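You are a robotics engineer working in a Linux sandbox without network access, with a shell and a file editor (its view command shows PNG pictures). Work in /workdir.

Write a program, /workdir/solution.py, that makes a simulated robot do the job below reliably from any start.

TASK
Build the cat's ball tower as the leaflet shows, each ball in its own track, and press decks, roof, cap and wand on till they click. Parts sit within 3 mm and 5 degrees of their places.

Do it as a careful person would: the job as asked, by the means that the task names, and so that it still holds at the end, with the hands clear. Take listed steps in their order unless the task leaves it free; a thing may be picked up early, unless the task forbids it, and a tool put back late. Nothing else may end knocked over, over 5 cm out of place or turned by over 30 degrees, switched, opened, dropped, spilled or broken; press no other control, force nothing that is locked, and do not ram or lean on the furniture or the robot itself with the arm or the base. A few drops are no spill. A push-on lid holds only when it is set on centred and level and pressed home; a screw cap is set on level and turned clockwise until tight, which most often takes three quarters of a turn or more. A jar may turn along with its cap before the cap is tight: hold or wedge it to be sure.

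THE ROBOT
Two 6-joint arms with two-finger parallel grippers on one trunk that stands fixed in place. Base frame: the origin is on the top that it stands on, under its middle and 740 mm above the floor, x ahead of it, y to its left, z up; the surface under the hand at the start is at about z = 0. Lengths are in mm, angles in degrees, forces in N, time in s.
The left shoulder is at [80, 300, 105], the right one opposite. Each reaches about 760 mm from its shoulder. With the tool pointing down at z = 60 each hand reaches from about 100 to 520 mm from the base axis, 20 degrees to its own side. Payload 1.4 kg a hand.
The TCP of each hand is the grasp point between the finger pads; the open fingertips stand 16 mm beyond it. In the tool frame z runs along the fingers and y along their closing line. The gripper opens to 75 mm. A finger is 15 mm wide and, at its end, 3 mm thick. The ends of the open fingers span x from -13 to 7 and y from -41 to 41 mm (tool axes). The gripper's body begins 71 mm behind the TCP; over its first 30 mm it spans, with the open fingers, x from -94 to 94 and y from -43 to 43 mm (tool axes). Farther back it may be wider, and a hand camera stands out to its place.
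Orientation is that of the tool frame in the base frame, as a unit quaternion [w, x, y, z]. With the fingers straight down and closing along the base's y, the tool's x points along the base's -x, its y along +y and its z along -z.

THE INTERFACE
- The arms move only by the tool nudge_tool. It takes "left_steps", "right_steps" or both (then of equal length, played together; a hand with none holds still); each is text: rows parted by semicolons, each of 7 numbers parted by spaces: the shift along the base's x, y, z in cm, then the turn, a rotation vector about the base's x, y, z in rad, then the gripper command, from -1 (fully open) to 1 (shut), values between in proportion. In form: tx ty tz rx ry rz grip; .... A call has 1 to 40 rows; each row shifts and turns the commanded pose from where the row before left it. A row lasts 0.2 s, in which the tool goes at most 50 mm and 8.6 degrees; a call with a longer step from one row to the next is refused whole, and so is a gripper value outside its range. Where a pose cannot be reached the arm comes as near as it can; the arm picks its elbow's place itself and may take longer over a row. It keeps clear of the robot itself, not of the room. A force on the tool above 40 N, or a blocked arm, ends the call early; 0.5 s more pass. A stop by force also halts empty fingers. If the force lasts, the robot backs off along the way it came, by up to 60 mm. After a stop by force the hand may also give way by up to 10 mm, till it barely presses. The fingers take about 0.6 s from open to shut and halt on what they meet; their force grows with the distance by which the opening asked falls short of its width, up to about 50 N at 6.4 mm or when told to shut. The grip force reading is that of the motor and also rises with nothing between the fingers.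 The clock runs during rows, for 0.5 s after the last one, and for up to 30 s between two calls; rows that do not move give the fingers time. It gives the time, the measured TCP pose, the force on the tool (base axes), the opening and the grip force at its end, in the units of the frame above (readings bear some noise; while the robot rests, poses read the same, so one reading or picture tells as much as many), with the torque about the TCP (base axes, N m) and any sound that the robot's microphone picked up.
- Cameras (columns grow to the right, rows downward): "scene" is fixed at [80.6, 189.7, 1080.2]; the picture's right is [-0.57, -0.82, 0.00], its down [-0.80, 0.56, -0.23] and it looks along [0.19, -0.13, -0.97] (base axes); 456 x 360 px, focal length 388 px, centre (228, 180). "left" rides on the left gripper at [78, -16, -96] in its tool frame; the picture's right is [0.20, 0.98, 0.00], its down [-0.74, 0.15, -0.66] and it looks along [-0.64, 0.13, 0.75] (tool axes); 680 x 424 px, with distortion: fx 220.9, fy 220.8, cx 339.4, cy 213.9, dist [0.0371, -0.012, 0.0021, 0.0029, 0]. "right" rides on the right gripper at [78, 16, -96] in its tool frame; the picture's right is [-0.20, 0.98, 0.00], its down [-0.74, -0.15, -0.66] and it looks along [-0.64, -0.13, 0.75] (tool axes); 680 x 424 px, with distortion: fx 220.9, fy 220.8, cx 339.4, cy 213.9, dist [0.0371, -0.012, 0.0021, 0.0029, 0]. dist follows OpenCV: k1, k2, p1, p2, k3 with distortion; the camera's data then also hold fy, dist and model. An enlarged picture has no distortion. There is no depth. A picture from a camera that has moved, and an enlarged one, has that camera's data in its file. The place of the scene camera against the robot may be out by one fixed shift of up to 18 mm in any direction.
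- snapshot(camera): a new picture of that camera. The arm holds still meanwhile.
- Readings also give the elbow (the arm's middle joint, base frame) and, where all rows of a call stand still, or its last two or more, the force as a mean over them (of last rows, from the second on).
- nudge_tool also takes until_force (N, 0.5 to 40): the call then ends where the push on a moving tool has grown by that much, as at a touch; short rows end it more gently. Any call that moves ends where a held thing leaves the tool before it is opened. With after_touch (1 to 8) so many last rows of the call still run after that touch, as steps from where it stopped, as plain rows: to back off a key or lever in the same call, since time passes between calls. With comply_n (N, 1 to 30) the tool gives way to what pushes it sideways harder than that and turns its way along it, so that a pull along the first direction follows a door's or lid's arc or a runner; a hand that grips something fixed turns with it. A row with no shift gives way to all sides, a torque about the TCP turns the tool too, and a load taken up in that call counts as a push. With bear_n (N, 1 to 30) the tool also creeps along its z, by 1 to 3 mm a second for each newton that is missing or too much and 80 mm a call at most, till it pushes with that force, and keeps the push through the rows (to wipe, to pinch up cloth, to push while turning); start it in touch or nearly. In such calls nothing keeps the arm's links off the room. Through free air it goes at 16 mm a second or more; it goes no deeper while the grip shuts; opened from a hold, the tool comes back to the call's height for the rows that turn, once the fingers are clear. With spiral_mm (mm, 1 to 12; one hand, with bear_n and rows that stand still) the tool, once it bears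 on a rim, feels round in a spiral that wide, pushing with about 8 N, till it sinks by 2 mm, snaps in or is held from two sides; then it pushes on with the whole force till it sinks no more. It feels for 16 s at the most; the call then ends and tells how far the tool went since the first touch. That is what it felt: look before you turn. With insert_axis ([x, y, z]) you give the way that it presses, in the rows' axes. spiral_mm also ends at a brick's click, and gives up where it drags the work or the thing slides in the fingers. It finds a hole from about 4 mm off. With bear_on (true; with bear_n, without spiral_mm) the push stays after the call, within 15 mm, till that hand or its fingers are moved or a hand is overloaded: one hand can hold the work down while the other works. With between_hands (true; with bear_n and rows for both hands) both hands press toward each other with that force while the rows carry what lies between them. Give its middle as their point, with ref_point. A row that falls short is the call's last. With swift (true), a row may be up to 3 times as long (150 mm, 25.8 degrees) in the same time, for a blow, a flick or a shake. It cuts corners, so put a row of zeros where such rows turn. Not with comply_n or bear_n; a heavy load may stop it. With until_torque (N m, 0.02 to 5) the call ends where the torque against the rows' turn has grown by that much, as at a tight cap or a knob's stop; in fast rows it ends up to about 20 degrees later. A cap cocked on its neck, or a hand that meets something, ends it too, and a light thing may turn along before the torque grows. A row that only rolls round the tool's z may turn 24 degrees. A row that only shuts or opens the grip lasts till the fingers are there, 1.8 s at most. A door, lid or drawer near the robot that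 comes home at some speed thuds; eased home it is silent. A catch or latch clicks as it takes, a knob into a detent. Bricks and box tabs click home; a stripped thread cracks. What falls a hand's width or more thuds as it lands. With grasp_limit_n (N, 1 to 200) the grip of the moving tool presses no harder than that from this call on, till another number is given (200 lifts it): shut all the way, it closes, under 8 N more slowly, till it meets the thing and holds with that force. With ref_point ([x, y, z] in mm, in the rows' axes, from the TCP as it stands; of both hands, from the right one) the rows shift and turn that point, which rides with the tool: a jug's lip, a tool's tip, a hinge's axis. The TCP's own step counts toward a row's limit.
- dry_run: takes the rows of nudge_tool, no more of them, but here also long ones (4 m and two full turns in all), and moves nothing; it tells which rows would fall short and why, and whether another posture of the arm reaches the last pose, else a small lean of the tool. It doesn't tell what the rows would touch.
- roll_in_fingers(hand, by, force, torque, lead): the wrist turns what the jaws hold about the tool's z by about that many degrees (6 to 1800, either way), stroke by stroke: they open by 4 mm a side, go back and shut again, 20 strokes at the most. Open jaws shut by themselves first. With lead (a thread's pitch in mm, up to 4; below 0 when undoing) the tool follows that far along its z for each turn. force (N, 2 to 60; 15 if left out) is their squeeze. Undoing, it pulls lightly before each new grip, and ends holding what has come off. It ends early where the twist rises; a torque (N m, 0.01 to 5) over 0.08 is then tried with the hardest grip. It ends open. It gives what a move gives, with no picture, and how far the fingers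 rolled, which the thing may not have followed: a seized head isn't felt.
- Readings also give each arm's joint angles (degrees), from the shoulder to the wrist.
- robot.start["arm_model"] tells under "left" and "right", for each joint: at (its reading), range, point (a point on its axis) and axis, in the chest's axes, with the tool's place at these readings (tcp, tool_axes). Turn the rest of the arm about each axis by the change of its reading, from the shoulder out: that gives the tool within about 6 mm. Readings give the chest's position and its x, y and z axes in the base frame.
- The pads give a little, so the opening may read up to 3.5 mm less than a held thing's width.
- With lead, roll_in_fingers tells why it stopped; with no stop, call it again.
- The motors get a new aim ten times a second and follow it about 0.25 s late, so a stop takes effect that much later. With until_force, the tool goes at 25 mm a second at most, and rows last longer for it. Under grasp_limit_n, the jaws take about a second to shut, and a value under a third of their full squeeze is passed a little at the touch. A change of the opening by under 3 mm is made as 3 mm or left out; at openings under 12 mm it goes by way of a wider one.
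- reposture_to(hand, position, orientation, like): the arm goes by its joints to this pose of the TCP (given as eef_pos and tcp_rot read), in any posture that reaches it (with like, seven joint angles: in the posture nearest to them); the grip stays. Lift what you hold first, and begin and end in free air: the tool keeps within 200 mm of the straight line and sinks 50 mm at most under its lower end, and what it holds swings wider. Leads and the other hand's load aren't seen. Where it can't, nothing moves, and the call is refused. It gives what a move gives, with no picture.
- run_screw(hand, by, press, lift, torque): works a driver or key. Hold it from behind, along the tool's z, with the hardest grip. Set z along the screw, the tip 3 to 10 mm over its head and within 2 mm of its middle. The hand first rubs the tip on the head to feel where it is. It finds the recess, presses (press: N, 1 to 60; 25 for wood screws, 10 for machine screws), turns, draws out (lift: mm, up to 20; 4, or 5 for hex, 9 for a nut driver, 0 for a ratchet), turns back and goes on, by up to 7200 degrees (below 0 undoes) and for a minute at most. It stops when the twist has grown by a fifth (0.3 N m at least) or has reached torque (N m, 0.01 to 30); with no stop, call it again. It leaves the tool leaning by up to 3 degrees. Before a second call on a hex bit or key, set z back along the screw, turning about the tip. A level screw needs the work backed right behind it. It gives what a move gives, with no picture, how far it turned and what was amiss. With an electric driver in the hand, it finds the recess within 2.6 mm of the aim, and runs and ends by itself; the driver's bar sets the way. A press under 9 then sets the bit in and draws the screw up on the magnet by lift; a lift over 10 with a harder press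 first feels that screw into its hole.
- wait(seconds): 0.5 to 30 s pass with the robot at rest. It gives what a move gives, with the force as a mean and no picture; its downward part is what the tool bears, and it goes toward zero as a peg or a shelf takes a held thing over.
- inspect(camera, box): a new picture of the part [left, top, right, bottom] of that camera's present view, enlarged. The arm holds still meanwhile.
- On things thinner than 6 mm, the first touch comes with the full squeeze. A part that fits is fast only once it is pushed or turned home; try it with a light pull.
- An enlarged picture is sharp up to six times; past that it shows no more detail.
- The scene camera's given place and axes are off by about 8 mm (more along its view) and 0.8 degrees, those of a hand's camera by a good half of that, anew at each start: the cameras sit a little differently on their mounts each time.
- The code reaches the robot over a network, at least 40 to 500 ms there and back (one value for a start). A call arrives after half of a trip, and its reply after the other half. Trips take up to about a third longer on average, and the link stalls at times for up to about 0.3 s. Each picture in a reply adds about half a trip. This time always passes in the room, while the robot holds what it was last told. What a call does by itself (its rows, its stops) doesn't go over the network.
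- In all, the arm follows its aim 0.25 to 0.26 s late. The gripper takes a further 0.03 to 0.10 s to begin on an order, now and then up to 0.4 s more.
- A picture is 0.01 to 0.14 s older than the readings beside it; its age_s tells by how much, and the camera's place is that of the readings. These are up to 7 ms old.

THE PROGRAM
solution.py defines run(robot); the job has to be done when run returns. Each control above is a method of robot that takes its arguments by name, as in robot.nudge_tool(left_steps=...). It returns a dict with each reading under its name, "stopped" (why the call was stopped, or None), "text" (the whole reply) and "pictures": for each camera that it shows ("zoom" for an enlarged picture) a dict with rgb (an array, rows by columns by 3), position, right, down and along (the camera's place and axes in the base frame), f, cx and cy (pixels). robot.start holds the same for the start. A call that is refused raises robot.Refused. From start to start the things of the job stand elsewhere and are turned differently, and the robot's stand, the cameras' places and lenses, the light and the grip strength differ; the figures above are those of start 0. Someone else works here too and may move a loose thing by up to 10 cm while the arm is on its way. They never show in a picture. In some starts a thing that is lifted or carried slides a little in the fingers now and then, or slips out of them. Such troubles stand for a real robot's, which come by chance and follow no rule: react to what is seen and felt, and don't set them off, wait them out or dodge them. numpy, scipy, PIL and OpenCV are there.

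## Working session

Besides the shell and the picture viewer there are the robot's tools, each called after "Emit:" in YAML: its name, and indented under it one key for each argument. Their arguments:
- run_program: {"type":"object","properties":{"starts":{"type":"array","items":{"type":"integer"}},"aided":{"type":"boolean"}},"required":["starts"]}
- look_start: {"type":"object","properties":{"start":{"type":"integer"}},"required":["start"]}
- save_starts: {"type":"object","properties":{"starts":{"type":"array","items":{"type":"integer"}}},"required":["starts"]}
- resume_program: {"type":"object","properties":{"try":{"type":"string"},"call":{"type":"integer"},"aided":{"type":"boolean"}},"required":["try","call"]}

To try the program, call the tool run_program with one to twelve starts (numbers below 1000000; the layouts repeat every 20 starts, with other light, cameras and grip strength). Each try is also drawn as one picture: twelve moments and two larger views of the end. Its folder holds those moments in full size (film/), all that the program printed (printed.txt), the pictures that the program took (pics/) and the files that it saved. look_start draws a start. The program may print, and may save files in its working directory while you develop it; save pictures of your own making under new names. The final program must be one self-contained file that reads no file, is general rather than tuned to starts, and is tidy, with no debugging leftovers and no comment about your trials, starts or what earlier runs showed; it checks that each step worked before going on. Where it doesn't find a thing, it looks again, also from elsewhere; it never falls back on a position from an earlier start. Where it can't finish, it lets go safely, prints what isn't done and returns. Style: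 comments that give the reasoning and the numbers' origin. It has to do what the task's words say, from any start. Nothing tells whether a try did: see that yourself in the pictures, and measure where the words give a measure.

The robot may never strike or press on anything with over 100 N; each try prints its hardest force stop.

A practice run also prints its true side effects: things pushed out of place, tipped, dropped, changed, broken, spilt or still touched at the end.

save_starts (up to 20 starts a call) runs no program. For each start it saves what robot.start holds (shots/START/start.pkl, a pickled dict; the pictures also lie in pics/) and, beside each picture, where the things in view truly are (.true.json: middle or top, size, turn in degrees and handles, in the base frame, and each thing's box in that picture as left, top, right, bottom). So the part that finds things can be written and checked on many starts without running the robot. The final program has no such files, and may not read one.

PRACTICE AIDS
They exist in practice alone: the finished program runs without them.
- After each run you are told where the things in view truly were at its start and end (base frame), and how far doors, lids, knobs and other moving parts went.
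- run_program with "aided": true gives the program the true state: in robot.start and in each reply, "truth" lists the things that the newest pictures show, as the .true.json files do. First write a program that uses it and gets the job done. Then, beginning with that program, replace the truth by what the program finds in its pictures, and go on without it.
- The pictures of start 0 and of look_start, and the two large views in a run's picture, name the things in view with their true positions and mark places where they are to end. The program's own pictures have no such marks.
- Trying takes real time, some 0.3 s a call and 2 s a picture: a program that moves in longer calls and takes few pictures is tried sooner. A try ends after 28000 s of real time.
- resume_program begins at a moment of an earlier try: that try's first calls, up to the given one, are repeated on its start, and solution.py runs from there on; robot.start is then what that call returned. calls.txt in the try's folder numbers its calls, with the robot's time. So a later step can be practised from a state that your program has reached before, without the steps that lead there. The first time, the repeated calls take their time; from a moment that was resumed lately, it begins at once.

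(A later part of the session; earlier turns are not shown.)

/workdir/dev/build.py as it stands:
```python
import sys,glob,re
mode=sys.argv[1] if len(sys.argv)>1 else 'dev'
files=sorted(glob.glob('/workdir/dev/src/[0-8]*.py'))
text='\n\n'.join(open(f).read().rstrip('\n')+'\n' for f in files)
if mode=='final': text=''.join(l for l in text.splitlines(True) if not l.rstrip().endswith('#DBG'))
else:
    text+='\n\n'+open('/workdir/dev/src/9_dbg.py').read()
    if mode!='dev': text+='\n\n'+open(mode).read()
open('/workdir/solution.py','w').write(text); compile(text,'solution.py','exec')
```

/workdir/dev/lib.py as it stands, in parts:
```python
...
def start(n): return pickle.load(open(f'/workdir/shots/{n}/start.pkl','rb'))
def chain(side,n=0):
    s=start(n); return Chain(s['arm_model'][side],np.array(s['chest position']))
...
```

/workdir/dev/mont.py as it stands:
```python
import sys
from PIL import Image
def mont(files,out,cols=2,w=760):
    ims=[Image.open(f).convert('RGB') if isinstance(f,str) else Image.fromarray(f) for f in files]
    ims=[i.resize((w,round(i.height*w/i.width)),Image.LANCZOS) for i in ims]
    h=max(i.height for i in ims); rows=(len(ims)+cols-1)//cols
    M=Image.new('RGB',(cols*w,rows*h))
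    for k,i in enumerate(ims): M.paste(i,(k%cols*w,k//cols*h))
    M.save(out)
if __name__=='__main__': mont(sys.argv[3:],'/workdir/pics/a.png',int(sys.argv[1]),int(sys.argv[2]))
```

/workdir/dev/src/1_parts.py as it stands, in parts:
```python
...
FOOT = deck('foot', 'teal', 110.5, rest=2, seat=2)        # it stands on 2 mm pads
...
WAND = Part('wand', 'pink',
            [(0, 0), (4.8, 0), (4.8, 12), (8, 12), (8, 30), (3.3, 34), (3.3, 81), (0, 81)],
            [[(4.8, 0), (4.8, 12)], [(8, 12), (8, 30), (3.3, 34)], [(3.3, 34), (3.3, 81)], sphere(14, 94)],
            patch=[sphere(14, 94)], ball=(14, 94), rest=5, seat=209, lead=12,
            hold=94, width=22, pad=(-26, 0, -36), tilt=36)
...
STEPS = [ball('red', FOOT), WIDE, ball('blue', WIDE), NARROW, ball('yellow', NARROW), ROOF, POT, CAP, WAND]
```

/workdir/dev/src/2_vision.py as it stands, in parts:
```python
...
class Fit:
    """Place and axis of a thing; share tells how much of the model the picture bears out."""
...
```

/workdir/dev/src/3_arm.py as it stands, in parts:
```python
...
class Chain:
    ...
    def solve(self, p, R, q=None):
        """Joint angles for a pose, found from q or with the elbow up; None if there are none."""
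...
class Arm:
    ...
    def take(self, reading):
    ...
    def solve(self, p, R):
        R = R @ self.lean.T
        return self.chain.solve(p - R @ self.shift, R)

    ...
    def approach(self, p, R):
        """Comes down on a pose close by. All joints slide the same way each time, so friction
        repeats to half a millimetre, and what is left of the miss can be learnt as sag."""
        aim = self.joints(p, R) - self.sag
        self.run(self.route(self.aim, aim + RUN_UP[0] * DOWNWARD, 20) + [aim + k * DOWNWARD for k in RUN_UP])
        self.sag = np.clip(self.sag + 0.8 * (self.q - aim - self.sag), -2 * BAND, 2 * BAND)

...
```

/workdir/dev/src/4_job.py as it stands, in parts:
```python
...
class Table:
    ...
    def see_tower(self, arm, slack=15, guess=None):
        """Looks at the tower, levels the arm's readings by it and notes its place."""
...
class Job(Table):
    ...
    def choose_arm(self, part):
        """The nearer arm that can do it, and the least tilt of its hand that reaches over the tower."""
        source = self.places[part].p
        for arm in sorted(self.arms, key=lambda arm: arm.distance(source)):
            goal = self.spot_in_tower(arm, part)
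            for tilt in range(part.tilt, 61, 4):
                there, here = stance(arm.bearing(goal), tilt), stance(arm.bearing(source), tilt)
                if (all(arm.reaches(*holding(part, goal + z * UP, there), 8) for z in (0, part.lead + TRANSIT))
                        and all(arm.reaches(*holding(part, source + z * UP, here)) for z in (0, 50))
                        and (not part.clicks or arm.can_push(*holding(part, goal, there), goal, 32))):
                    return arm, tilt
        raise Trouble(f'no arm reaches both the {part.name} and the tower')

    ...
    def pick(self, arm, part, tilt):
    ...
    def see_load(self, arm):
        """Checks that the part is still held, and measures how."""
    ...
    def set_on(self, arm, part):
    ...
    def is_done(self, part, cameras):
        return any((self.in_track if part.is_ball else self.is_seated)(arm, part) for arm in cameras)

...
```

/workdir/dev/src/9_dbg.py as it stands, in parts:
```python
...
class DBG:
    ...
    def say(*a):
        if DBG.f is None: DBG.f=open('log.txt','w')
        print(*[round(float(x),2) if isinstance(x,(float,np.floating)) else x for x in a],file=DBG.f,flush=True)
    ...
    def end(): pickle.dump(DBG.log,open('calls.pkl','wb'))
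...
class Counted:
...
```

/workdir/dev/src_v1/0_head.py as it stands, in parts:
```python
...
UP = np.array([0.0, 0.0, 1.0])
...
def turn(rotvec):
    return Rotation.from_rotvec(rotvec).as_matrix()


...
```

```bash
cd /workdir; sed 's/TRUE \[372.0, -54.0\] 0.0 tilt 0//' runs/014_start1/log.txt | cut -c1-175 | head -110
```

```text
tower left [-10.1  12.5 -10.3] 2.88 0.9  [v1]
tower right [-18.   -9.2  -1.5] 3.52 0.92  [v2]
     . 463.6 l 19 [260.4 227.8 164.7] e [-1.7  1.3 -0.3] [0.5 0.4 0.3] F [-0.3 -2.4  0.5] w 75.1 
scan left wide deck [ 421.8 -141.     4. ] 0.26 -> [ 391.2 -107.2    0.2] 10.04 0.37 TRUE [372.0, -54.0] 48.0 tilt 0 [v4]
scan left catnip pot [ 272.1 -128.7    4. ] 0.76 -> [ 273.1 -120.3    7.4] 10.4 0.37 TRUE [371.0, -54.0] 157.0 tilt 0 [v5]
scan left catnip pot [317.2  39.6   4. ] 0.55 -> [325.7  37.7  -0.8] 4.08 0.28 TRUE [371.0, -54.0] 157.0 tilt 0 [v6]
scan left red ball [314.4  -2.   21.5] 1.02 -> [306.5  11.1  31.3] 0.0 0.88 [[311.0, 10.0, 24.0], [323.0, -2.0, 70.0], [332.0, -12.0, 116.0]] [v7]
scan left blue ball [370.3 -86.7  21.5] 0.94 -> [348.8 -50.5  47.2] 0.0 0.58 [[311.0, 10.0, 24.0], [323.0, -2.0, 70.0], [332.0, -12.0, 116.0]] [v8]
     . 469.9 r 23 [ 271.1 -336.8  162.9] e [-0.7  0.5 -2. ] [0.5 0.5 0.2] F [ 0.5 -0.4 -0.5] w 74.5 
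scan right narrow deck [522.   68.2   4. ] 0.27 -> [485.   33.5   6.2] 3.78 0.33 TRUE [372.0, -54.0] 94.0 tilt 0 [v10]
scan right catnip pot [460.9 -11.7   4. ] 0.75 -> [439.7 -15.2  10.3] 4.73 0.34 TRUE [371.0, -54.0] 157.0 tilt 0 [v11]
scan right catnip pot [ 319.7 -133.4    4. ] 0.27 -> [ 319.5 -144.1   10.3] 3.29 0.33 TRUE [371.0, -54.0] 157.0 tilt 0 [v12]
     . 474.2 l 15 [182.5 128.1 164.8] e [-1.   4.2 -0.2] [ 0.1  0.6 -0.3] F [ 0.3  2.1 -1.6] w 75.1 
scan left wide deck [ 430.3 -121.8    4. ] 0.38 -> [410.5 -91.5  -2.6] 10.42 0.33 TRUE [372.0, -54.0] 48.0 tilt 0 [v14]
scan left catnip pot [369.3 -52.4   4. ] 0.57 -> [368.3 -50.5  -1.3] 8.24 0.42 TRUE [371.0, -54.0] 157.0 tilt 0 [v15]
     . 478.4 r 15 [ 253.4 -209.8  163.5] e [-1.6 -0.6 -1.5] [ 0.3  0.3 -0. ] F [-0.3 -1.2 -1.2] w 74.5 
scan right wide deck [438.1 -27.4   4. ] 0.26 -> [409.8 -62.6  10.6] 11.43 0.33 TRUE [372.0, -54.0] 48.0 tilt 0 [v17]
scan right catnip pot [ 455.2 -444.9    4. ] 0.3 -> [ 409.8 -405.6   32.2] 7.74 0.18 TRUE [371.0, -54.0] 157.0 tilt 0 [v18]
scan right catnip pot [ 309.9 -121.4    4. ] 0.27 -> [ 318.7 -131.9   -0.5] 2.4 0.34 TRUE [371.0, -54.0] 157.0 tilt 0 [v19]
scan right yellow ball [468.8 132.3  21.5] 0.85 -> [449.  107.3  36.8] 0.0 0.42 [[311.0, 10.0, 24.0], [323.0, -2.0, 70.0], [332.0, -12.0, 116.0]] [v20]
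     . 485.6 l 28 [247.4 408.3 164.9] e [ 1.1  0.8 -0.1] [0.3 0.4 0.4] F [1.1 0.2 0.4] w 75.1 
     . 491.9 r 28 [ 166.8 -485.7  162.7] e [-0.8  0.5 -2.3] [-0.1  0.6 -0.5] F [ 0.6  2.5 -2.7] w 74.5 
scan right catnip pot [ 445.5 -432.7    4. ] 0.29 -> [ 424.8 -437.7   12.3] 6.9 0.23 TRUE [371.0, -54.0] 157.0 tilt 0 [v23]
MARK 9 after call 29
===== wand right 40
TROUBLE no clear way for the left hand
     . 494.9 l 10 [247.  407.9 210.5] e [-0.5 -0.4  0.6] [-0.   0.3  0.1] F [-0.1 -0.2 -1.4] w 75.1 
     . 497.5 r 10 [ 167. -485.  207.] e [ 0.2  0.7 -0.7] [ 0.2  0.4 -0.1] F [ 1.7  0.6 -0.1] w 74.5 
===== wand right 40
     . 504.7 l 33 [260.2  75.9 336. ] e [-0.2 -1.3  0. ] [ 0.3  0.6 -0.8] F [ 0.4 -0.1  1.4] w 75.1 
tower left [ 0.2  0.5 -0.7] 0.23 0.89  [v24]
     . 510.4 r 22 [ 491.5 -433.9  167.3] e [ 0.6 -0.9  4.3] [-0.2 -0.8  0.2] F [-7.4  2.7 -5.2] w 74.5 
see right wand [ 492.8 -432.8    5.8] [1.8 0.2 0.8] 1.96 0.83 TRUE [491.0, -433.0] 5.0 tilt 0 [v25]
grasp wand tilt 40 offset 0 room 25.72 126
     . 515.2 r 20 [ 492.8 -435.2  114.1] e [-3.2 -1.5 -5.6] [ 0.2  1.4 -0. ] F [ 1.6 -0.3  0.4] w 74.5 
see right wand [ 494.3 -429.     1.6] [ 1.5  3.7 -3.4] 0.95 0.81 TRUE [491.0, -433.0] 5.0 tilt 0 [v26]
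     . 518.2 r 11 [ 497.1 -429.1   94.1] e [-0.2  0.9  1.4] [ 0.6  0.  -0.1] F [-0.5  0.7  0.7] w 74.5 
see right wand [ 493.4 -428.1    4.8] [-0.9  1.  -0.2] 1.11 0.83 TRUE [491.0, -433.0] 5.0 tilt 0 [v27]
     . 519.6 r 2 [ 497.1 -429.1   94.3] e [-0.2  0.9  1.4] [ 0.6 -0.  -0.1] F [-1.   0.7 -0.7] w 47.5 
     . 522.4 r 11 [ 495.1 -429.    54.3] e [-1.3  0.7  0.6] [ 0.6 -0.  -0.1] F [-0.1  0.2  0.1] w 47.5 
     . 523.5 r 2 [ 495.  -429.1   54.4] e [-1.4  0.6  0.7] [ 0.5 -0.  -0.1] F [-0.1  0.3  0.7] w 22.7 
     . 526.1 r 10 [ 496.1 -429.3   93.1] e [-0.2  0.5 -5.6] [ 0.8  0.3 -0.1] F [ 0.   0.  -0.8] w 22.7 
load wand [-1.8 -0.2  1. ] [ 0.3 -0.3 -0.2] pad [-28.7   0.4 -34.7] 0.93 TRUE [492.0, -433.0] 43.0 tilt 1 [v28]
     . 535.0 r 40 [ 417.6 -104.   301.6] e [ 3.1  1.2 -5.7] [-0.   1.4  0.1] F [3.4 0.7 2.3] w 22.7 
     . 537.6 r 10 [375.5 -58.3 303.1] e [ 1.3  2.5 -1.4] [0.3 0.2 0.8] F [1.3 0.3 1.6] w 22.7 
load wand [ 0.4  0.  -0.8] [-0.1  1.1  0.1] pad [-29.6   0.2 -34.3] 0.91 TRUE [373.0, -51.0] 252.0 tilt 1 [v29]
tower right [-2.1  1.9  1.7] 0.79 0.9  [v30]
   sight right wand [ 2.7  3.4 43.8] [-1.  -0.3] 0.92 0.92 surprise [ 0.4  0.2 -0.2] TRUE [373.0, -51.0] 252.0 tilt 1  [v31]
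   sight left wand [ 4.4 -2.  43.5] [-9.6 -4.9] 0.59 0.87 surprise [ 1.3 -4.9 -0.1] TRUE [373.0, -51.0] 252.0 tilt 1  [v32]
gauge wand gap 31.79 miss 20.49 slant 1.06
     . 542.2 r 12 [367.2 -68.1 282.6] e [-1.8 -2.  -0.5] [ 0.   0.5 -0. ] F [-1.1 -0.8 -1.6] w 22.7 
   sight right wand [-5.9 -7.5 25.5] [-0.7 -0.1] 0.96 0.9 surprise [ 0.3 -0.3  0.1] TRUE [365.0, -62.0] 234.0 tilt 1  [v33]
   sight left wand [ -0.5 -14.8  22.3] [-3.1 -2.3] 0.55 0.88 surprise [ 5.8 -7.4 -3.4] TRUE [365.0, -62.0] 234.0 tilt 1  [v34]
gauge wand gap 13.5 miss 3.87 slant 0.71
     . 546.0 r 11 [371.9 -62.4 273.4] e [-1.1 -1.6 -1. ] [ 0.1  0.7 -0.2] F [-0.9 -1.4 -2.6] w 22.7 
   sight right wand [-6.3 -4.  16.6] [-1.9  3.9] 0.96 0.9 surprise [-5.3 -2.8  0.7] TRUE [370.0, -56.0] 225.0 tilt 0  [v35]
   sight left wand [  4.7 -10.1  12.9] [-7.3 -3.5] 0.6 0.88 surprise [11.  -6.  -3.9] TRUE [370.0, -56.0] 225.0 tilt 0  [v36]
gauge wand gap 4.62 miss 5.44 slant 4.37
     . 550.1 r 12 [373.2 -60.7 274.6] e [-1.1 -1.  -0.5] [ 0.   0.8 -0.2] F [-1.  -0.4 -0.6] w 22.7 
   sight right wand [ 4.3  1.4 17.9] [ 2.  -4.6] 0.98 0.89 surprise [ 5.9  2.9 -0.4] TRUE [371.0, -55.0] 225.0 tilt 4  [v37]
   sight left wand [ 9.5 -6.2 14.5] [-0.3 -5.6] 0.6 0.88 surprise [ 5.  -7.5 -3.3] TRUE [371.0, -55.0] 225.0 tilt 4  [v38]
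gauge wand gap 5.86 miss 7.02 slant 4.96
     . 554.2 r 12 [370.7 -62.2 273.8] e [-1.5 -1.7 -0.6] [ 0.1  0.7 -0.2] F [-0.8  0.4 -2.7] w 22.7 
   sight right wand [-7.  -4.2 17. ] [-1.9  4. ] 0.98 0.89 surprise [-4.9 -2.8  0.7] TRUE [369.0, -56.0] 225.0 tilt 1  [v39]
   sight left wand [-5.5 -0.7 19.8] [-10.8  -7.4] 0.56 0.87 surprise [1.9 3.4 2.7] TRUE [369.0, -56.0] 225.0 tilt 0  [v40]
gauge wand gap 5.01 miss 5.9 slant 4.44
     . 558.2 r 12 [373.3 -61.4 271.3] e [-0.5 -2.  -3.5] [-0.1  1.1 -0.1] F [-0.1 -0.8 -1. ] w 22.4 
   sight right wand [ 2.  -0.4 14.7] [ 0.8 -1.9] 0.94 0.89 surprise [ 3.1  1.7 -0. ] TRUE [371.0, -56.0] 222.0 tilt 4  [v41]
   sight left wand [ 7.8 -6.9 12.1] [-6.  -6.9] 0.55 0.88 surprise [ 5.6 -6.5 -2.6] TRUE [371.0, -56.0] 222.0 tilt 4  [v42]
gauge wand gap 2.72 miss 3.02 slant 2.08
     . 562.2 r 12 [371.1 -61.4 273. ] e [-0.7 -1.8 -3.4] [-0.3  1.1 -0.2] F [ 0.  -0.1  0. ] w 22.4 
   sight right wand [-6.1 -3.1 16.2] [-1.8  2.8] 0.96 0.9 surprise [-4.  -2.6  0.3] TRUE [369.0, -55.0] 224.0 tilt 1  [v43]
   sight left wand [-0.1 -3.3 16. ] [-8.5 -7.1] 0.55 0.87 surprise [ 6.1 -0.3 -0.3] TRUE [369.0, -55.0] 224.0 tilt 1  [v44]
gauge wand gap 4.21 miss 5.04 slant 3.3
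     . 566.2 r 12 [373.2 -60.7 275.5] e [-0.6 -1.4 -2. ] [-0.   0.7 -0.1] F [-1.4 -0.4 -2.3] w 22.4 
   sight right wand [ 4.2  2.3 19.1] [ 2.4 -4.8] 0.97 0.92 surprise [ 5.7  3.4 -0.2] TRUE [370.0, -55.0] 226.0 tilt 5  [v45]
   sight left wand [ 9.3 -5.2 15.8] [ 0.5 -5.8] 0.58 0.87 surprise [ 5.  -7.4 -3.3] TRUE [370.0, -55.0] 226.0 tilt 5  [v46]
gauge wand gap 7.12 miss 7.93 slant 5.37
     . 570.2 r 12 [372.  -61.4 272.9] e [ 0.1 -0.7 -2.8] [-0.3  0.9 -0.1] F [2.9 1.2 3.9] w 22.4 
   sight right wand [-5.2 -3.4 15.8] [-2.  4.] 0.97 0.89 surprise [-4.4 -2.6  0.8] TRUE [370.0, -56.0] 224.0 tilt 1  [v47]
   sight left wand [-1.8 -2.7 17.1] [-10.3  -6.4] 0.55 0.87 surprise [3.7 0.7 1.2] TRUE [370.0, -56.0] 224.0 tilt 1  [v48]
gauge wand gap 3.75 miss 4.59 slant 4.45
     . 574.2 r 12 [370.1 -61.6 275.3] e [-2.  -1.4 -1.8] [ 0.1  0.7 -0.2] F [-1.  -0.5 -1.8] w 22.4 
TROUBLE the wand cannot be lined up
     . 576.8 l 10 [261.5  74.5 382.8] e [ 1.3 -1.4  1.5] [-0.1  0.2  0.1] F [ 1.3 -1.1  3.2] w 75.1 
     . 579.3 r 10 [372.2 -60.6 321.6] e [ 0.7 -0.2 -0.5] [ 0.4  0.3 -0.1] F [-1.8 -3.3 -4.5] w 22.4 
===== wand right 40
     . 581.7 l 9 [259.2  79.2 335.3] e [-0.5  1.5 -0.7] [ 0.4  0.1 -0.3] F [-0.2  0.7 -0.8] w 75.1 
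tower left [ 1.  -1.2 -0.2] 0.08 0.87  [v49]
     . 584.6 r 8 [373.7 -60.2 302.8] e [-0.5 -1.1 -3.5] [-0.4  1.   0.2] F [ 0.8 -0.6  0.4] w 22.4 
load wand [-1.3 -1.   1.2] [ 0.5 -1.5 -0.5] pad [-30.2   0.1 -34.3] 0.87 TRUE [372.0, -55.0] 254.0 tilt 4 [v50]
tower right [-1.1  1.5 -0.9] 0.38 0.88  [v51]
   sight right wand [ 5.5  1.3 46.4] [ 0.9 -3.6] 0.96 0.91 surprise [3.1 1.8 0. ] TRUE [372.0, -55.0] 254.0 tilt 4  [v52]
   sight left wand [ 4.5 -1.6 46.6] [-6.6 -7.8] 0.59 0.88 surprise [-2.  -2.2  1. ] TRUE [372.0, -55.0] 254.0 tilt 4  [v53]
gauge wand gap 34.42 miss 23.16 slant 3.75
     . 588.9 r 11 [367.5 -64.2 283.3] e [ 0.5 -0.6 -1.8] [-0.1  0.9 -0.2] F [-1.3 -0.6 -2.7] w 22.4 
   sight right wand [-6.4 -3.8 25.3] [0.  0.6] 0.96 0.9 surprise [-1.2 -0.7 -0.2] TRUE [366.0, -59.0] 234.0 tilt 0  [v54]
   sight left wand [-5.8 -4.1 25.6] [-3.6 -3.9] 0.58 0.87 surprise [ 0.9 -0.5 -0.1] TRUE [366.0, -59.0] 234.0 tilt 0  [v55]
gauge wand gap 13.26 miss 1.21 slant 0.62
     . 592.7 r 11 [371.  -62.  273.7] e [-0.2 -0.9 -3.1] [-0.2  0.8  0.1] F [-1.5 -1.6 -3. ] w 22.4 
   sight right wand [-1.1 -2.1 15.7] [ 0.  -0.2] 0.95 0.9 surprise [0.4 0.1 0.1] TRUE [370.0, -57.0] 224.0 tilt 1  [v56]
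   sight left wand [  4.9 -10.1  10.3] [2.2 2.5] 0.54 0.88 surprise [ 6.  -7.8 -5.6] TRUE [370.0, -57.0] 224.0 tilt 1  [v57]
gauge wand gap 3.71 miss 1.17 slant 0.21
     . 596.7 r 12 [369.9 -61.7 276.8] e [-0.7 -1.4 -1.1] [ 0.1  0.7 -0.1] F [-0.9 -1.  -1. ] w 22.4 
   sight right wand [-4.9 -2.7 19.1] [-0.8  1.7] 0.94 0.89 surprise [-2.3 -1.3  0.3] TRUE [368.0, -57.0] 227.0 tilt 1  [v58]
   sight left wand [ 1.9 -8.4 16.8] [-7.6 -4.6] 0.55 0.88 surprise [ 6.6 -5.6 -2.4] TRUE [368.0, -57.0] 227.0 tilt 1  [v59]
gauge wand gap 7.08 miss 2.48 slant 1.91
     . 600.7 r 12 [371.5 -61.  274.1] e [-0.6 -1.3 -2.1] [0.2 0.6 0. ] F [-1.4 -1.6 -1. ] w 22.4 
   sight right wand [-1.  -0.8 16.6] [ 0.3 -0.8] 0.97 0.9 surprise [ 0.7  0.2 -0.1] TRUE [370.0, -56.0] 224.0 tilt 3  [v60]
   sight left wand [ 5.2 -6.7 15. ] [-7.6 -7.4] 0.61 0.88 surprise [ 6.4 -6.  -1.8] TRUE [370.0, -56.0] 224.0 tilt 3  [v61]
```

```bash
cd /workdir && sed 's/TRUE \[372.0, -54.0\] 0.0 tilt 0//' runs/014_start1/log.txt | cut -c1-175 | tail -n +111 | grep -v "sight left" | tail -50; python3 dev/mont.py 3 450 runs/014_start1/v/{028,031,035,036,037,038}.jpg
```

```text
gauge wand gap 4.57 miss 0.71 slant 0.85
     . 603.3 r 5 [373.6 -59.2 270.3] e [-3.4 -3.1  8.3] [ 1.1 -0.6 -0. ] F [-1.3 -1.4  0.4] w 22.4 
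   sight right wand [ 0.7  0.2 12. ] [ 0.  -0.7] 0.99 0.92 surprise [-0.4 -0.3  0. ] TRUE [372.0, -54.0] 221.0 tilt 2  [v62]
     . 606.5 r 8 [375.4 -58.1 269.9] e [ 1.7  0.6 10.4] [ 1.4 -1.5  0. ] F [-0.8 -1.1  1.3] w 22.4 
   sight right wand [ 2.2  1.  11.4] [ 0.3 -1.2] 0.99 0.91 surprise [-2.6 -1.7  0.3] TRUE [373.0, -53.0] 220.0 tilt 4  [v64]
TROUBLE the wand caught on the rim
     . 610.1 l 10 [261.1  78.1 381.4] e [ 1.8 -1.1  1. ] [-0.3  0.2  0.1] F [-0.1 -0.6  1.1] w 75.1 
     . 612.7 r 10 [376.7 -57.  315.9] e [ 0.9  0.  -0.9] [0.5 0.2 0.1] F [ 0.6 -0.6 -1.3] w 22.4 
===== wand right 40
     . 615.2 l 9 [256.8  80.3 335. ] e [-1.4  2.1 -1. ] [ 0.7  0.2 -0.1] F [ 0.5  0.5 -1.4] w 75.1 
tower left [ 2.4 -1.6  0.3] 0.11 0.89  [v66]
     . 617.8 r 7 [368.5 -62.8 301.7] e [-0.2 -1.7 -4.5] [-0.4  1.   0.3] F [ 0.  -0.8 -1. ] w 22.4 
load wand [-2.5 -1.   2.2] [ 0.5 -2.  -0.5] pad [-30.8  -0.  -34.1] 0.87 TRUE [367.0, -58.0] 252.0 tilt 4 [v67]
tower right [ 4.2  2.3 -1. ] 0.45 0.87  [v68]
   sight right wand [-0.8 -1.6 44.2] [ 1.8 -4.6] 0.93 0.9 surprise [ 2.5  1.5 -0.5] TRUE [367.0, -58.0] 252.0 tilt 4  [v69]
gauge wand gap 32.23 miss 15.24 slant 4.9
     . 622.2 r 11 [367.3 -63.9 283. ] e [-0.5 -1.2 -2. ] [ 0.1  0.8 -0.2] F [-2.  -1.  -2.1] w 22.4 
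   sight right wand [-11.8  -6.6  25.6] [-2.2  4.9] 0.95 0.93 surprise [-6.  -3.2  1. ] TRUE [366.0, -59.0] 234.0 tilt 1  [v71]
gauge wand gap 13.58 miss 7.12 slant 5.35
     . 626.3 r 12 [372.6 -60.7 275.3] e [-1.  -1.4 -1.7] [-0.   0.8 -0.2] F [-0.9 -0.9 -1.3] w 22.4 
   sight right wand [ 4.   0.2 17.8] [ 1.6 -4.2] 0.97 0.91 surprise [ 5.4  2.8 -0.2] TRUE [371.0, -56.0] 226.0 tilt 4  [v73]
gauge wand gap 5.82 miss 6.35 slant 4.47
     . 630.3 r 12 [370.3 -61.3 273.9] e [-1.  -1.9 -2.3] [-0.2  0.8 -0.1] F [-0.8 -1.2 -1.5] w 22.4 
   sight right wand [-5.6 -3.2 15.9] [-1.4  2.8] 0.93 0.88 surprise [-3.4 -2.1  0.4] TRUE [369.0, -56.0] 225.0 tilt 0  [v75]
gauge wand gap 3.94 miss 4.73 slant 3.15
     . 634.4 r 12 [372.1 -60.  275.8] e [-0.5 -1.2 -1.6] [-0.   0.7  0. ] F [-1.  -0.2 -1.1] w 22.4 
   sight right wand [ 2.5  1.3 18.2] [ 1.3 -3. ] 0.94 0.89 surprise [ 3.8  2.  -0.1] TRUE [370.0, -55.0] 227.0 tilt 3  [v77]
gauge wand gap 6.15 miss 5.52 slant 3.22
     . 638.4 r 12 [370.2 -61.  276.4] e [-0.8 -0.9 -0. ] [0.1 0.6 0.1] F [ 0.   0.9 -0.5] w 22.4 
   sight right wand [-10.9  -6.3  19.3] [-3.2  6.2] 0.96 0.91 surprise [-9.2 -5.1  1.2] TRUE [369.0, -57.0] 228.0 tilt 0  [v79]
gauge wand gap 7.34 miss 9.28 slant 6.98
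     . 642.4 r 12 [369.6 -62.2 282.6] e [-1.7 -2.2 -1.8] [ 0.1  0.8 -0.1] F [-0.9 -0.4 -2.4] w 22.1 
   sight right wand [ 3.  -0.  26.1] [ 2.8 -6.2] 0.96 0.92 surprise [9.2 4.7 0.1] TRUE [368.0, -58.0] 233.0 tilt 7  [v81]
gauge wand gap 14.07 miss 9.18 slant 6.82
     . 646.6 r 13 [367.1 -63.3 281.7] e [-1.  -1.6 -2.4] [ 0.1  0.6 -0.1] F [-1.4 -1.3 -1.7] w 22.1 
   sight right wand [-5.5 -2.7 23.3] [ 0.6 -0.8] 0.93 0.93 surprise [ 0.2 -0.1 -0.4] TRUE [365.0, -58.0] 233.0 tilt 0  [v83]
gauge wand gap 11.29 miss 1.17 slant 1.03
     . 650.4 r 11 [371.7 -60.7 275.2] e [-0.7 -1.  -2.3] [0.1 0.5 0. ] F [-1.2 -1.8 -2.8] w 22.1 
   sight right wand [-2.  -2.2 16.9] [-0.6  1.2] 0.96 0.91 surprise [-1.4 -0.8  0.3] TRUE [371.0, -56.0] 226.0 tilt 1  [v85]
gauge wand gap 4.89 miss 1.03 slant 1.38
     . 653.0 r 5 [374.9 -59.  269.7] e [-2.8 -2.9  6.7] [ 0.8 -0.6 -0. ] F [-3.7 -2.3 -4.8] w 22.1 
   sight right wand [ 1.5  0.6 10.7] [-0.6  0.7] 0.93 0.89 surprise [ 1.4  0.8 -0.3] TRUE [374.0, -54.0] 218.0 tilt 2  [v87]
     . 656.3 r 8 [372.8 -58.6 259.7] e [-0.8 -0.7 -1. ] [0.1 0.6 0.1] F [-0.5  0.1 -0.2] w 22.1 
   sight right wand [-6.1 -3.1  2.7] [-2.6  4.7] 0.96 0.93 surprise [-7.5 -4.3  1. ] TRUE [371.0, -54.0] 211.0 tilt 1  [v89]
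TROUBLE the wand caught on the rim
     . 660.0 l 10 [257.8  79.7 381.1] e [ 1.  -0.6  1.6] [-0.2  0.1  0. ] F [ 0.4 -1.1  1.4] w 75.1 
     . 662.6 r 10 [374.3 -57.6 306.1] e [ 0.9 -0.  -0.7] [0.3 0.2 0.1] F [-1.3 -0.4 -1.9] w 22.1 
```

View /workdir/pics/a.png

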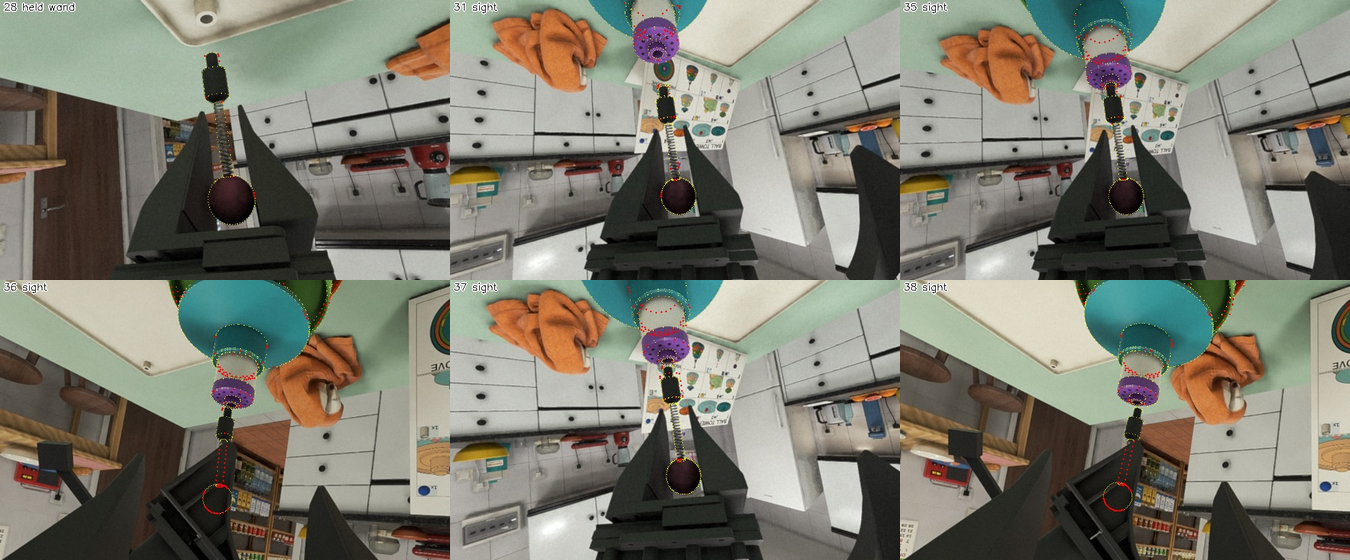

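```bash
cd /workdir
cat > dev/exp7.py <<'E'
def run(robot):
    L=pickle.load(open('/workdir/runs/012_start1/calls.pkl','rb'))
    st=pickle.load(open('/workdir/shots/1/start.pkl','rb'))
    job=Job(Counted(robot,st))
    WAND.pad=np.array([-2.,0,3]); WAND.width=26
    try:
        for arm,m in zip(job.arms,((-1.3,2.5,-3.8),(6.2,3.7,-3.3))):
            c=[c for c in L if c['side']==arm.side and c['t']<458][-1]
            arm.take(robot.start); arm.aim_p,arm.aim_R=c['aim_p'],c['aim_R']; arm.aim=arm.chain.solve(arm.aim_p,arm.aim_R,arm.q)
            arm.mount=np.array(m); arm.mount_known=True
        job.built=[FOOT]+STEPS[:-1]; job.tower=np.array([372.,-54,0]); job.places[WAND]=Fit(np.array([491.,-433,5]),UP)
        for arm in job.arms: job.see_tower(arm)
        arm,arm.tilt=job.choose_arm(WAND); DBG.say('tilt',arm.tilt)
        job.pick(arm,WAND,arm.tilt)
        p,R=arm.p+20*UP,arm.R
        for ang in (0,8,-8,0):
            arm.approach(p,turn(np.radians(ang)*R[:,1])@R)
            for k in range(3): job.see_load(arm)
        job.set_on(arm,WAND)
        DBG.say(job.is_done(WAND,job.arms))
    finally: DBG.end()
E
sed -i '/if part is WAND: self.sight(watcher/d' dev/src/4_job.py; sed -i 's/for tilt in range(part.tilt, 61, 4)/for tilt in range(part.tilt, 73, 4)/' dev/src/4_job.py
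python3 dev/build.py dev/exp7.py
```

```text
(no output)
```

Emit:
resume_program:
  try: "012_start1"
  call: 309
  aided: true

```text
start 1: the program crashed; ended at 541 s after 53 calls; force stops 0; side effects: tower wand is still touched; picture: runs/015_start1/film.png
truly, at the start (base frame, mm): ball tower foot middle [372.0, -54.0, 30.0], turned -92.0 degrees; track ball middle [274.0, 274.0, 22.0], turned -87.0 degrees; track ball middle [278.0, 204.0, 22.0], turned -87.0 degrees; track ball middle [283.0, 134.0, 22.0], turned -87.0 degrees; catnip pot middle [266.0, -239.0, 28.0], turned -95.0 degrees; wide deck middle [431.0, 213.0, 33.0], turned -87.0 degrees; narrow deck middle [447.0, -321.0, 33.0], turned -95.0 degrees; tower roof middle [296.0, -370.0, 24.0], turned -95.0 degrees; vented cap middle [338.0, -246.0, 16.0], turned -95.0 degrees; teaser wand middle [491.0, -433.0, 59.0], turned -95.0 degrees; parts tray middle [380.0, -335.0, 9.0], turned -95.0 degrees; parts tray middle [386.0, 210.0, 7.0], turned -87.0 degrees; leaflet middle [664.0, 256.0, 133.0], turned -90.0 degrees; orange t-shirt middle [673.0, -141.0, 32.0], its own corners (two of the hem, then the upper outer ends) [[594.0, -145.0, 1.0], [666.0, -137.0, 1.0], [722.0, -239.0, 1.0], [618.0, -64.0, 1.0]], the middle of its top edge [757.0, -164.0, 5.0], 21% lying open
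truly, at the end (base frame, mm): ball tower foot middle [372.0, -54.0, 30.0], turned -92.0 degrees; track ball middle [311.0, 10.0, 24.0], turned -139.0 degrees; track ball middle [332.0, -12.0, 116.0], turned -100.0 degrees; catnip pot middle [372.0, -54.0, 181.0], turned -45.0 degrees; wide deck middle [372.0, -54.0, 77.0], turned -123.0 degrees; narrow deck middle [372.0, -54.0, 123.0], turned -53.0 degrees; tower roof middle [372.0, -54.0, 160.0], turned -41.0 degrees; vented cap middle [372.0, -54.0, 210.0], turned -128.0 degrees; teaser wand middle [372.0, -54.0, 264.0], turned -39.0 degrees; parts tray middle [386.0, 210.0, 7.0], turned -87.0 degrees; parts tray middle [380.0, -335.0, 9.0], turned -95.0 degrees; orange t-shirt middle [673.0, -141.0, 32.0], its own corners (two of the hem, then the upper outer ends) [[594.0, -145.0, 1.0], [666.0, -137.0, 1.0], [722.0, -239.0, 1.0], [618.0, -64.0, 1.0]], the middle of its top edge [757.0, -164.0, 5.0], 21% lying open
Traceback (most recent call last):
  File "solution.py", line 1407, in run
    job.set_on(arm,WAND)
    ~~~~~~~~~~^^^^^^^^^^
  File "solution.py", line 1252, in set_on
    self.press_home(arm, part)
    ~~~~~~~~~~~~~~~^^^^^^^^^^^
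  File "solution.py", line 1226, in press_home
    arm.bear_down(rest, point, force)
    ~~~~~~~~~~~~~^^^^^^^^^^^^^^^^^^^^
  File "solution.py", line 751, in bear_down
    self.run(self.ramp(self.aim, end, 12) + [end])
    ~~~~~~~~^^^^^^^^^^^^^^^^^^^^^^^^^^^^^^^^^^^^^^
  File "solution.py", line 691, in run
    raise Trouble(f"the {self.side} arm stopped short ({reply['stopped'] or 'out of reach'})")
<run_path>.Trouble: the right arm stopped short (stopped in row 7 (right hand): the arm was blocked; the commanded pose is now the measured one)
```

```bash
cd /workdir; sed 's/TRUE \[372.0, -54.0\] 0.0 tilt 0//' runs/015_start1/log.txt | cut -c1-175 | head -90
```

```text
tower left [-10.1  12.6 -10.3] 2.92 0.9  [v1]
tower right [-18.   -9.1  -1.4] 3.51 0.91  [v2]
tilt 52
     . 465.1 r 26 [ 492.1 -433.3  163.1] e [ 1.1 -0.3  0.1] [-0.1  0.1 -0.3] F [-4.   1.1 -3.4] w 74.5 
see right wand [ 492.4 -433.9    6.1] [ 1.4 -0.9  1.1] 1.97 0.82 TRUE [491.0, -433.0] 5.0 tilt 0 [v3]
grasp wand tilt 52 offset 0 room 71.52 131
     . 470.6 r 23 [ 489.  -433.3  160.3] e [ 0.  -0.4 -4. ] [ 0.2  0.9 -0.1] F [ 2.7 -1.5  0.5] w 74.5 
see right wand [ 495.2 -427.5   -1.3] [ 2.8  6.4 -6.3] 1.33 0.84 TRUE [491.0, -433.0] 5.0 tilt 0 [v4]
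     . 473.6 r 11 [ 490.9 -426.9  138.3] e [-0.9 -0.4  1. ] [0.6 0.1 0.1] F [-1.7  0.4  0.3] w 74.5 
see right wand [ 494.8 -426.6    5.1] [-0.4  0.9  0.1] 1.61 0.85 TRUE [491.0, -433.0] 5.0 tilt 0 [v5]
     . 474.9 r 2 [ 490.9 -426.9  138.2] e [-0.9 -0.4  1. ] [0.6 0.1 0.1] F [-1.2  0.4 -1. ] w 51.6 
     . 477.7 r 11 [ 491.1 -425.2   98.3] e [-0.9  0.  -0.2] [0.4 0.1 0. ] F [ 0.   0.7 -0.2] w 51.6 
     . 479.4 r 2 [ 491.1 -425.3   98.3] e [-0.9 -0.1 -0.2] [0.4 0.1 0. ] F [-0.1 -0.4 -0.4] w 26.5 
     . 482.0 r 10 [ 492.4 -425.1  139.2] e [ 0.4  0.2 -4.1] [0.5 0.2 0.1] F [ 0.2 -0.3 -0.8] w 26.5 
load wand [-0.3 -1.8 -0.5] [ 0.8  1.4 -1. ] pad [-4.7  0.2  4.1] 0.88 TRUE [493.0, -432.0] 46.0 tilt 2 [v6]
     . 485.5 r 13 [ 492.3 -424.6  159.5] e [-1.   0.5  0.3] [ 0.6  0.1 -0. ] F [-1.5  0.   0.1] w 26.5 
load wand [-0.  0. -0.] [ 0.  -0.2 -0.1] pad [-4.6  0.4  3.9] 0.88 TRUE [492.0, -431.0] 66.0 tilt 2 [v7]
load wand [-0.1 -0.   0.3] [ 0.1 -0.5 -0.1] pad [-4.2  0.5  3.6] 0.86 TRUE [492.0, -431.0] 66.0 tilt 2 [v8]
load wand [ 0.1  0.  -0.3] [-0.   0.3  0.1] pad [-4.5  0.4  3.7] 0.88 TRUE [492.0, -431.0] 66.0 tilt 2 [v9]
     . 489.6 r 14 [ 492.6 -424.9  159.1] e [-1.   0.5  0.3] [ 0.5  0.2 -0. ] F [ 0.6 -0.9  0.8] w 26.5 
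load wand [-0.   0.1  0.1] [-0.1  0.   0.1] pad [-4.5  0.3  3.9] 0.89 TRUE [487.0, -430.0] 63.0 tilt 8 [v10]
load wand [-0.  -0.1  0. ] [ 0.  -0.2 -0. ] pad [-4.4  0.3  3.7] 0.87 TRUE [487.0, -430.0] 63.0 tilt 8 [v11]
load wand [ 0.  -0.1  0.1] [ 0.1 -0.1 -0.1] pad [-4.3  0.5  3.6] 0.87 TRUE [487.0, -430.0] 63.0 tilt 8 [v12]
     . 494.0 r 16 [ 492.7 -424.9  158.3] e [-0.2  0.6 -0.9] [0.6 0.2 0.2] F [ 0.  -0.1  0. ] w 26.5 
load wand [-0.6  0.   0.9] [-0.  -1.3 -0. ] pad [-3.6  0.4  2.9] 0.85 TRUE [498.0, -433.0] 66.0 tilt 8 [v13]
load wand [-0.1 -0.2  0.2] [ 0.1 -0.4 -0.1] pad [-3.3  0.6  2.6] 0.86 TRUE [498.0, -433.0] 66.0 tilt 8 [v14]
load wand [ 0.4 -0.  -0.5] [ 0.1  0.5 -0. ] pad [-3.5  0.7  2.7] 0.88 TRUE [498.0, -433.0] 66.0 tilt 8 [v15]
     . 498.1 r 14 [ 491.3 -424.6  159.7] e [-1.5  1.  -0.1] [0.5 0.4 0.1] F [ 0.3 -0.1  1.4] w 26.5 
load wand [ 0.3  0.  -0.6] [-0.1  1.1  0.1] pad [-4.3  0.5  3.5] 0.87 TRUE [491.0, -431.0] 66.0 tilt 3 [v16]
load wand [ 0.   0.  -0.1] [-0.   0.3  0. ] pad [-4.5  0.4  3.8] 0.85 TRUE [491.0, -431.0] 66.0 tilt 3 [v17]
load wand [0.  0.1 0.1] [-0.1 -0.1  0.1] pad [-4.4  0.4  3.8] 0.86 TRUE [491.0, -431.0] 66.0 tilt 3 [v18]
     . 507.5 r 40 [ 404.5 -100.3  345.5] e [ 2.8 -1.6 -6.5] [-0.6  1.2 -0.5] F [3.2 1.3 3.4] w 26.5 
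     . 509.9 r 9 [372.5 -63.5 345.9] e [ 2.4  0.7 -3.2] [-0.6  0.5  0.2] F [2.  1.  1.4] w 26.5 
load wand [-0.  -0.1 -0.2] [ 0.   0.3 -0. ] pad [-4.8  0.3  3.9] 0.9 TRUE [375.0, -54.0] 252.0 tilt 3 [v19]
tower right [-0.4 -0.6 -2.6] 2.37 0.86  [v20]
   sight right wand [ 4.3 -2.5 44.6] [-3.2 -0.1] 0.94 0.89 surprise [-0.2 -0.  -0.2] TRUE [375.0, -54.0] 252.0 tilt 3  [v21]
gauge wand gap 32.58 miss 23.02 slant 3.18
     . 513.8 r 13 [363.2 -68.7 325.6] e [-0.4  0.2 -3.6] [-0.2  1.   0.1] F [-0.5 -2.1 -1.3] w 26.5 
   sight right wand [-5.3 -1.8 20.9] [ 0.6 -0.8] 0.93 0.89 surprise [0.2 0.1 0.1] TRUE [365.0, -58.0] 229.0 tilt 2  [v22]
gauge wand gap 8.89 miss 1.51 slant 1.01
     . 517.2 r 12 [368.4 -66.6 322.6] e [ 0.3  0.7 -2.2] [0.1 0.9 0.2] F [0.6 0.1 1.5] w 26.5 
   sight right wand [-1.3 -0.2 17.5] [ 0.4 -0.3] 0.9 0.93 surprise [0.1 0.1 0. ] TRUE [369.0, -55.0] 226.0 tilt 1  [v23]
gauge wand gap 5.52 miss 2.01 slant 0.52
     . 520.7 r 12 [368.6 -68.3 321.7] e [ 0.8 -0.5 -2.7] [-0.1  0.9  0.1] F [ 0.5 -0.9 -0.1] w 26.5 
   sight right wand [ 0.1 -2.6 16.3] [ 0.5 -1.2] 0.91 0.91 surprise [ 1.2  0.7 -0.2] TRUE [370.0, -58.0] 226.0 tilt 1  [v24]
gauge wand gap 4.3 miss 2.44 slant 1.25
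     . 524.1 r 12 [367.1 -67.1 322.1] e [-0.4 -0.8 -3.2] [-0.2  1.1 -0. ] F [1.7 0.7 0.4] w 26.5 
   sight right wand [-5.5 -2.8 16.3] [-0.8  1.4] 0.94 0.91 surprise [-1.3 -1.   0.1] TRUE [367.0, -57.0] 226.0 tilt 1  [v25]
gauge wand gap 4.3 miss 3.73 slant 1.63
     . 527.5 r 12 [367.6 -67.2 324.3] e [-0.4 -0.5 -1.5] [-0.1  0.7  0.1] F [1.8 0.4 2.4] w 26.5 
   sight right wand [-2.  -1.5 19.3] [ 0.3 -0.2] 0.9 0.91 surprise [-0.   0.1  0. ] TRUE [369.0, -56.0] 228.0 tilt 1  [v26]
gauge wand gap 7.34 miss 1.69 slant 0.38
     . 530.9 r 12 [367.2 -67.1 322.3] e [-0.8 -1.  -1.5] [0.1 0.6 0.3] F [-2.  -1.3 -3.1] w 26.5 
   sight right wand [-1.  -1.4 17. ] [ 0.5 -1.1] 0.93 0.93 surprise [1.  0.4 0.1] TRUE [369.0, -57.0] 226.0 tilt 1  [v27]
gauge wand gap 4.99 miss 1.41 slant 1.19
     . 532.9 r 5 [372.8 -64.  312.5] e [-1.9 -2.5  3.3] [ 0.5 -0.   0.2] F [-1.6 -1.1 -0.8] w 26.5 
   sight right wand [ 0.1 -0.1  7. ] [-0.8  0.7] 0.95 0.92 surprise [-1.  -0.4 -0.1] TRUE [373.0, -54.0] 216.0 tilt 0  [v28]
     . 535.2 r 6 [371.3 -63.2 306.9] e [ 0.9 -0.4 -0.2] [0.  0.4 0.3] F [1.3 0.7 1.5] w 26.5 
   sight right wand [-2.4 -1.1  1.3] [-1.5  2.2] 0.92 0.91 surprise [-2.4 -1.5  0.1] TRUE [372.0, -54.0] 211.0 tilt 0  [v29]
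     . 538.8 r 13 [371.1 -65.5 302.4] e [39.5 29.3 76.4] [ 12.8 -17.4   0.7] F [ 0.9 -0.2 14.9] w 26.5 
     . 541.3 r 7 [371.5 -63.4 305. ] e [ 66.5  52.2 107.3] [ 21.1 -27.    0.8] F [-1.2 -0.8  0.2] w 26.5 stopped in row 7 (right hand): the arm was blocked; the commanded pose
```

```bash
cd /workdir && grep -A4 "heard: snap" runs/012_start1/log.txt | grep "^     \." | cut -c1-150; tail -2 runs/015_start1/log.txt | cut -c1-700; python3 dev/mont.py 2 680 runs/015_start1/v/{025,027,028,029}.jpg
```

```text
     . 98.3 l 5 [370.6 -41.9  85.9] e [ 26.7 -31.6  71.6] [-11.6  -9.8   0.2] F [-2.3  2.5 20.9] w 50.8  heard: snap
     . 100.5 l 5 [369.2 -39.7  79.2] e [ 36.8 -43.2  86.6] [-14.7 -12.5   0.2] F [-0.8  0.9 27.8] w 50.8 
     . 200.7 r 4 [371.1 -63.5 132. ] e [24.8 20.2 55.7] [  8.7 -10.7   0.1] F [-3.4 -1.4 21. ] w 50.8  heard: snap
     . 202.7 r 4 [369.2 -64.7 126.2] e [33.9 28.2 66.8] [ 11.  -13.8  -0. ] F [-0.1 -0.1 28.2] w 50.8 
     . 312.3 r 5 [370.7 -66.  173.1] e [34.6 27.4 58.8] [ 11.2 -14.1  -0.3] F [-2.2  0.2 21.4] w 50.2  heard: snap
     . 314.5 r 5 [370.9 -66.4 169.1] e [49.7 39.5 71.2] [ 14.9 -18.7  -0.3] F [-0.8  1.  27.5] w 50.2 
     . 446.9 r 5 [372.5 -63.5 212.7] e [44.1 32.5 64.3] [ 13.1 -17.2  -0.2] F [-0.7 -0.6 21.3] w 39.4  heard: snap
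     . 449.4 r 5 [372.4 -64.5 210.9] e [61.9 45.2 78.7] [ 17.4 -23.3  -0.3] F [-0.1 -0.7 26.1] w 39.4 
     . 538.8 r 13 [371.1 -65.5 302.4] e [39.5 29.3 76.4] [ 12.8 -17.4   0.7] F [ 0.9 -0.2 14.9] w 26.5 
     . 541.3 r 7 [371.5 -63.4 305. ] e [ 66.5  52.2 107.3] [ 21.1 -27.    0.8] F [-1.2 -0.8  0.2] w 26.5 stopped in row 7 (right hand): the arm was blocked; the commanded pose is now the measured one heard: snap stops so far: 1 stopped in row 7 (right hand): the arm was blocked; the commanded pose is now the measured one
```

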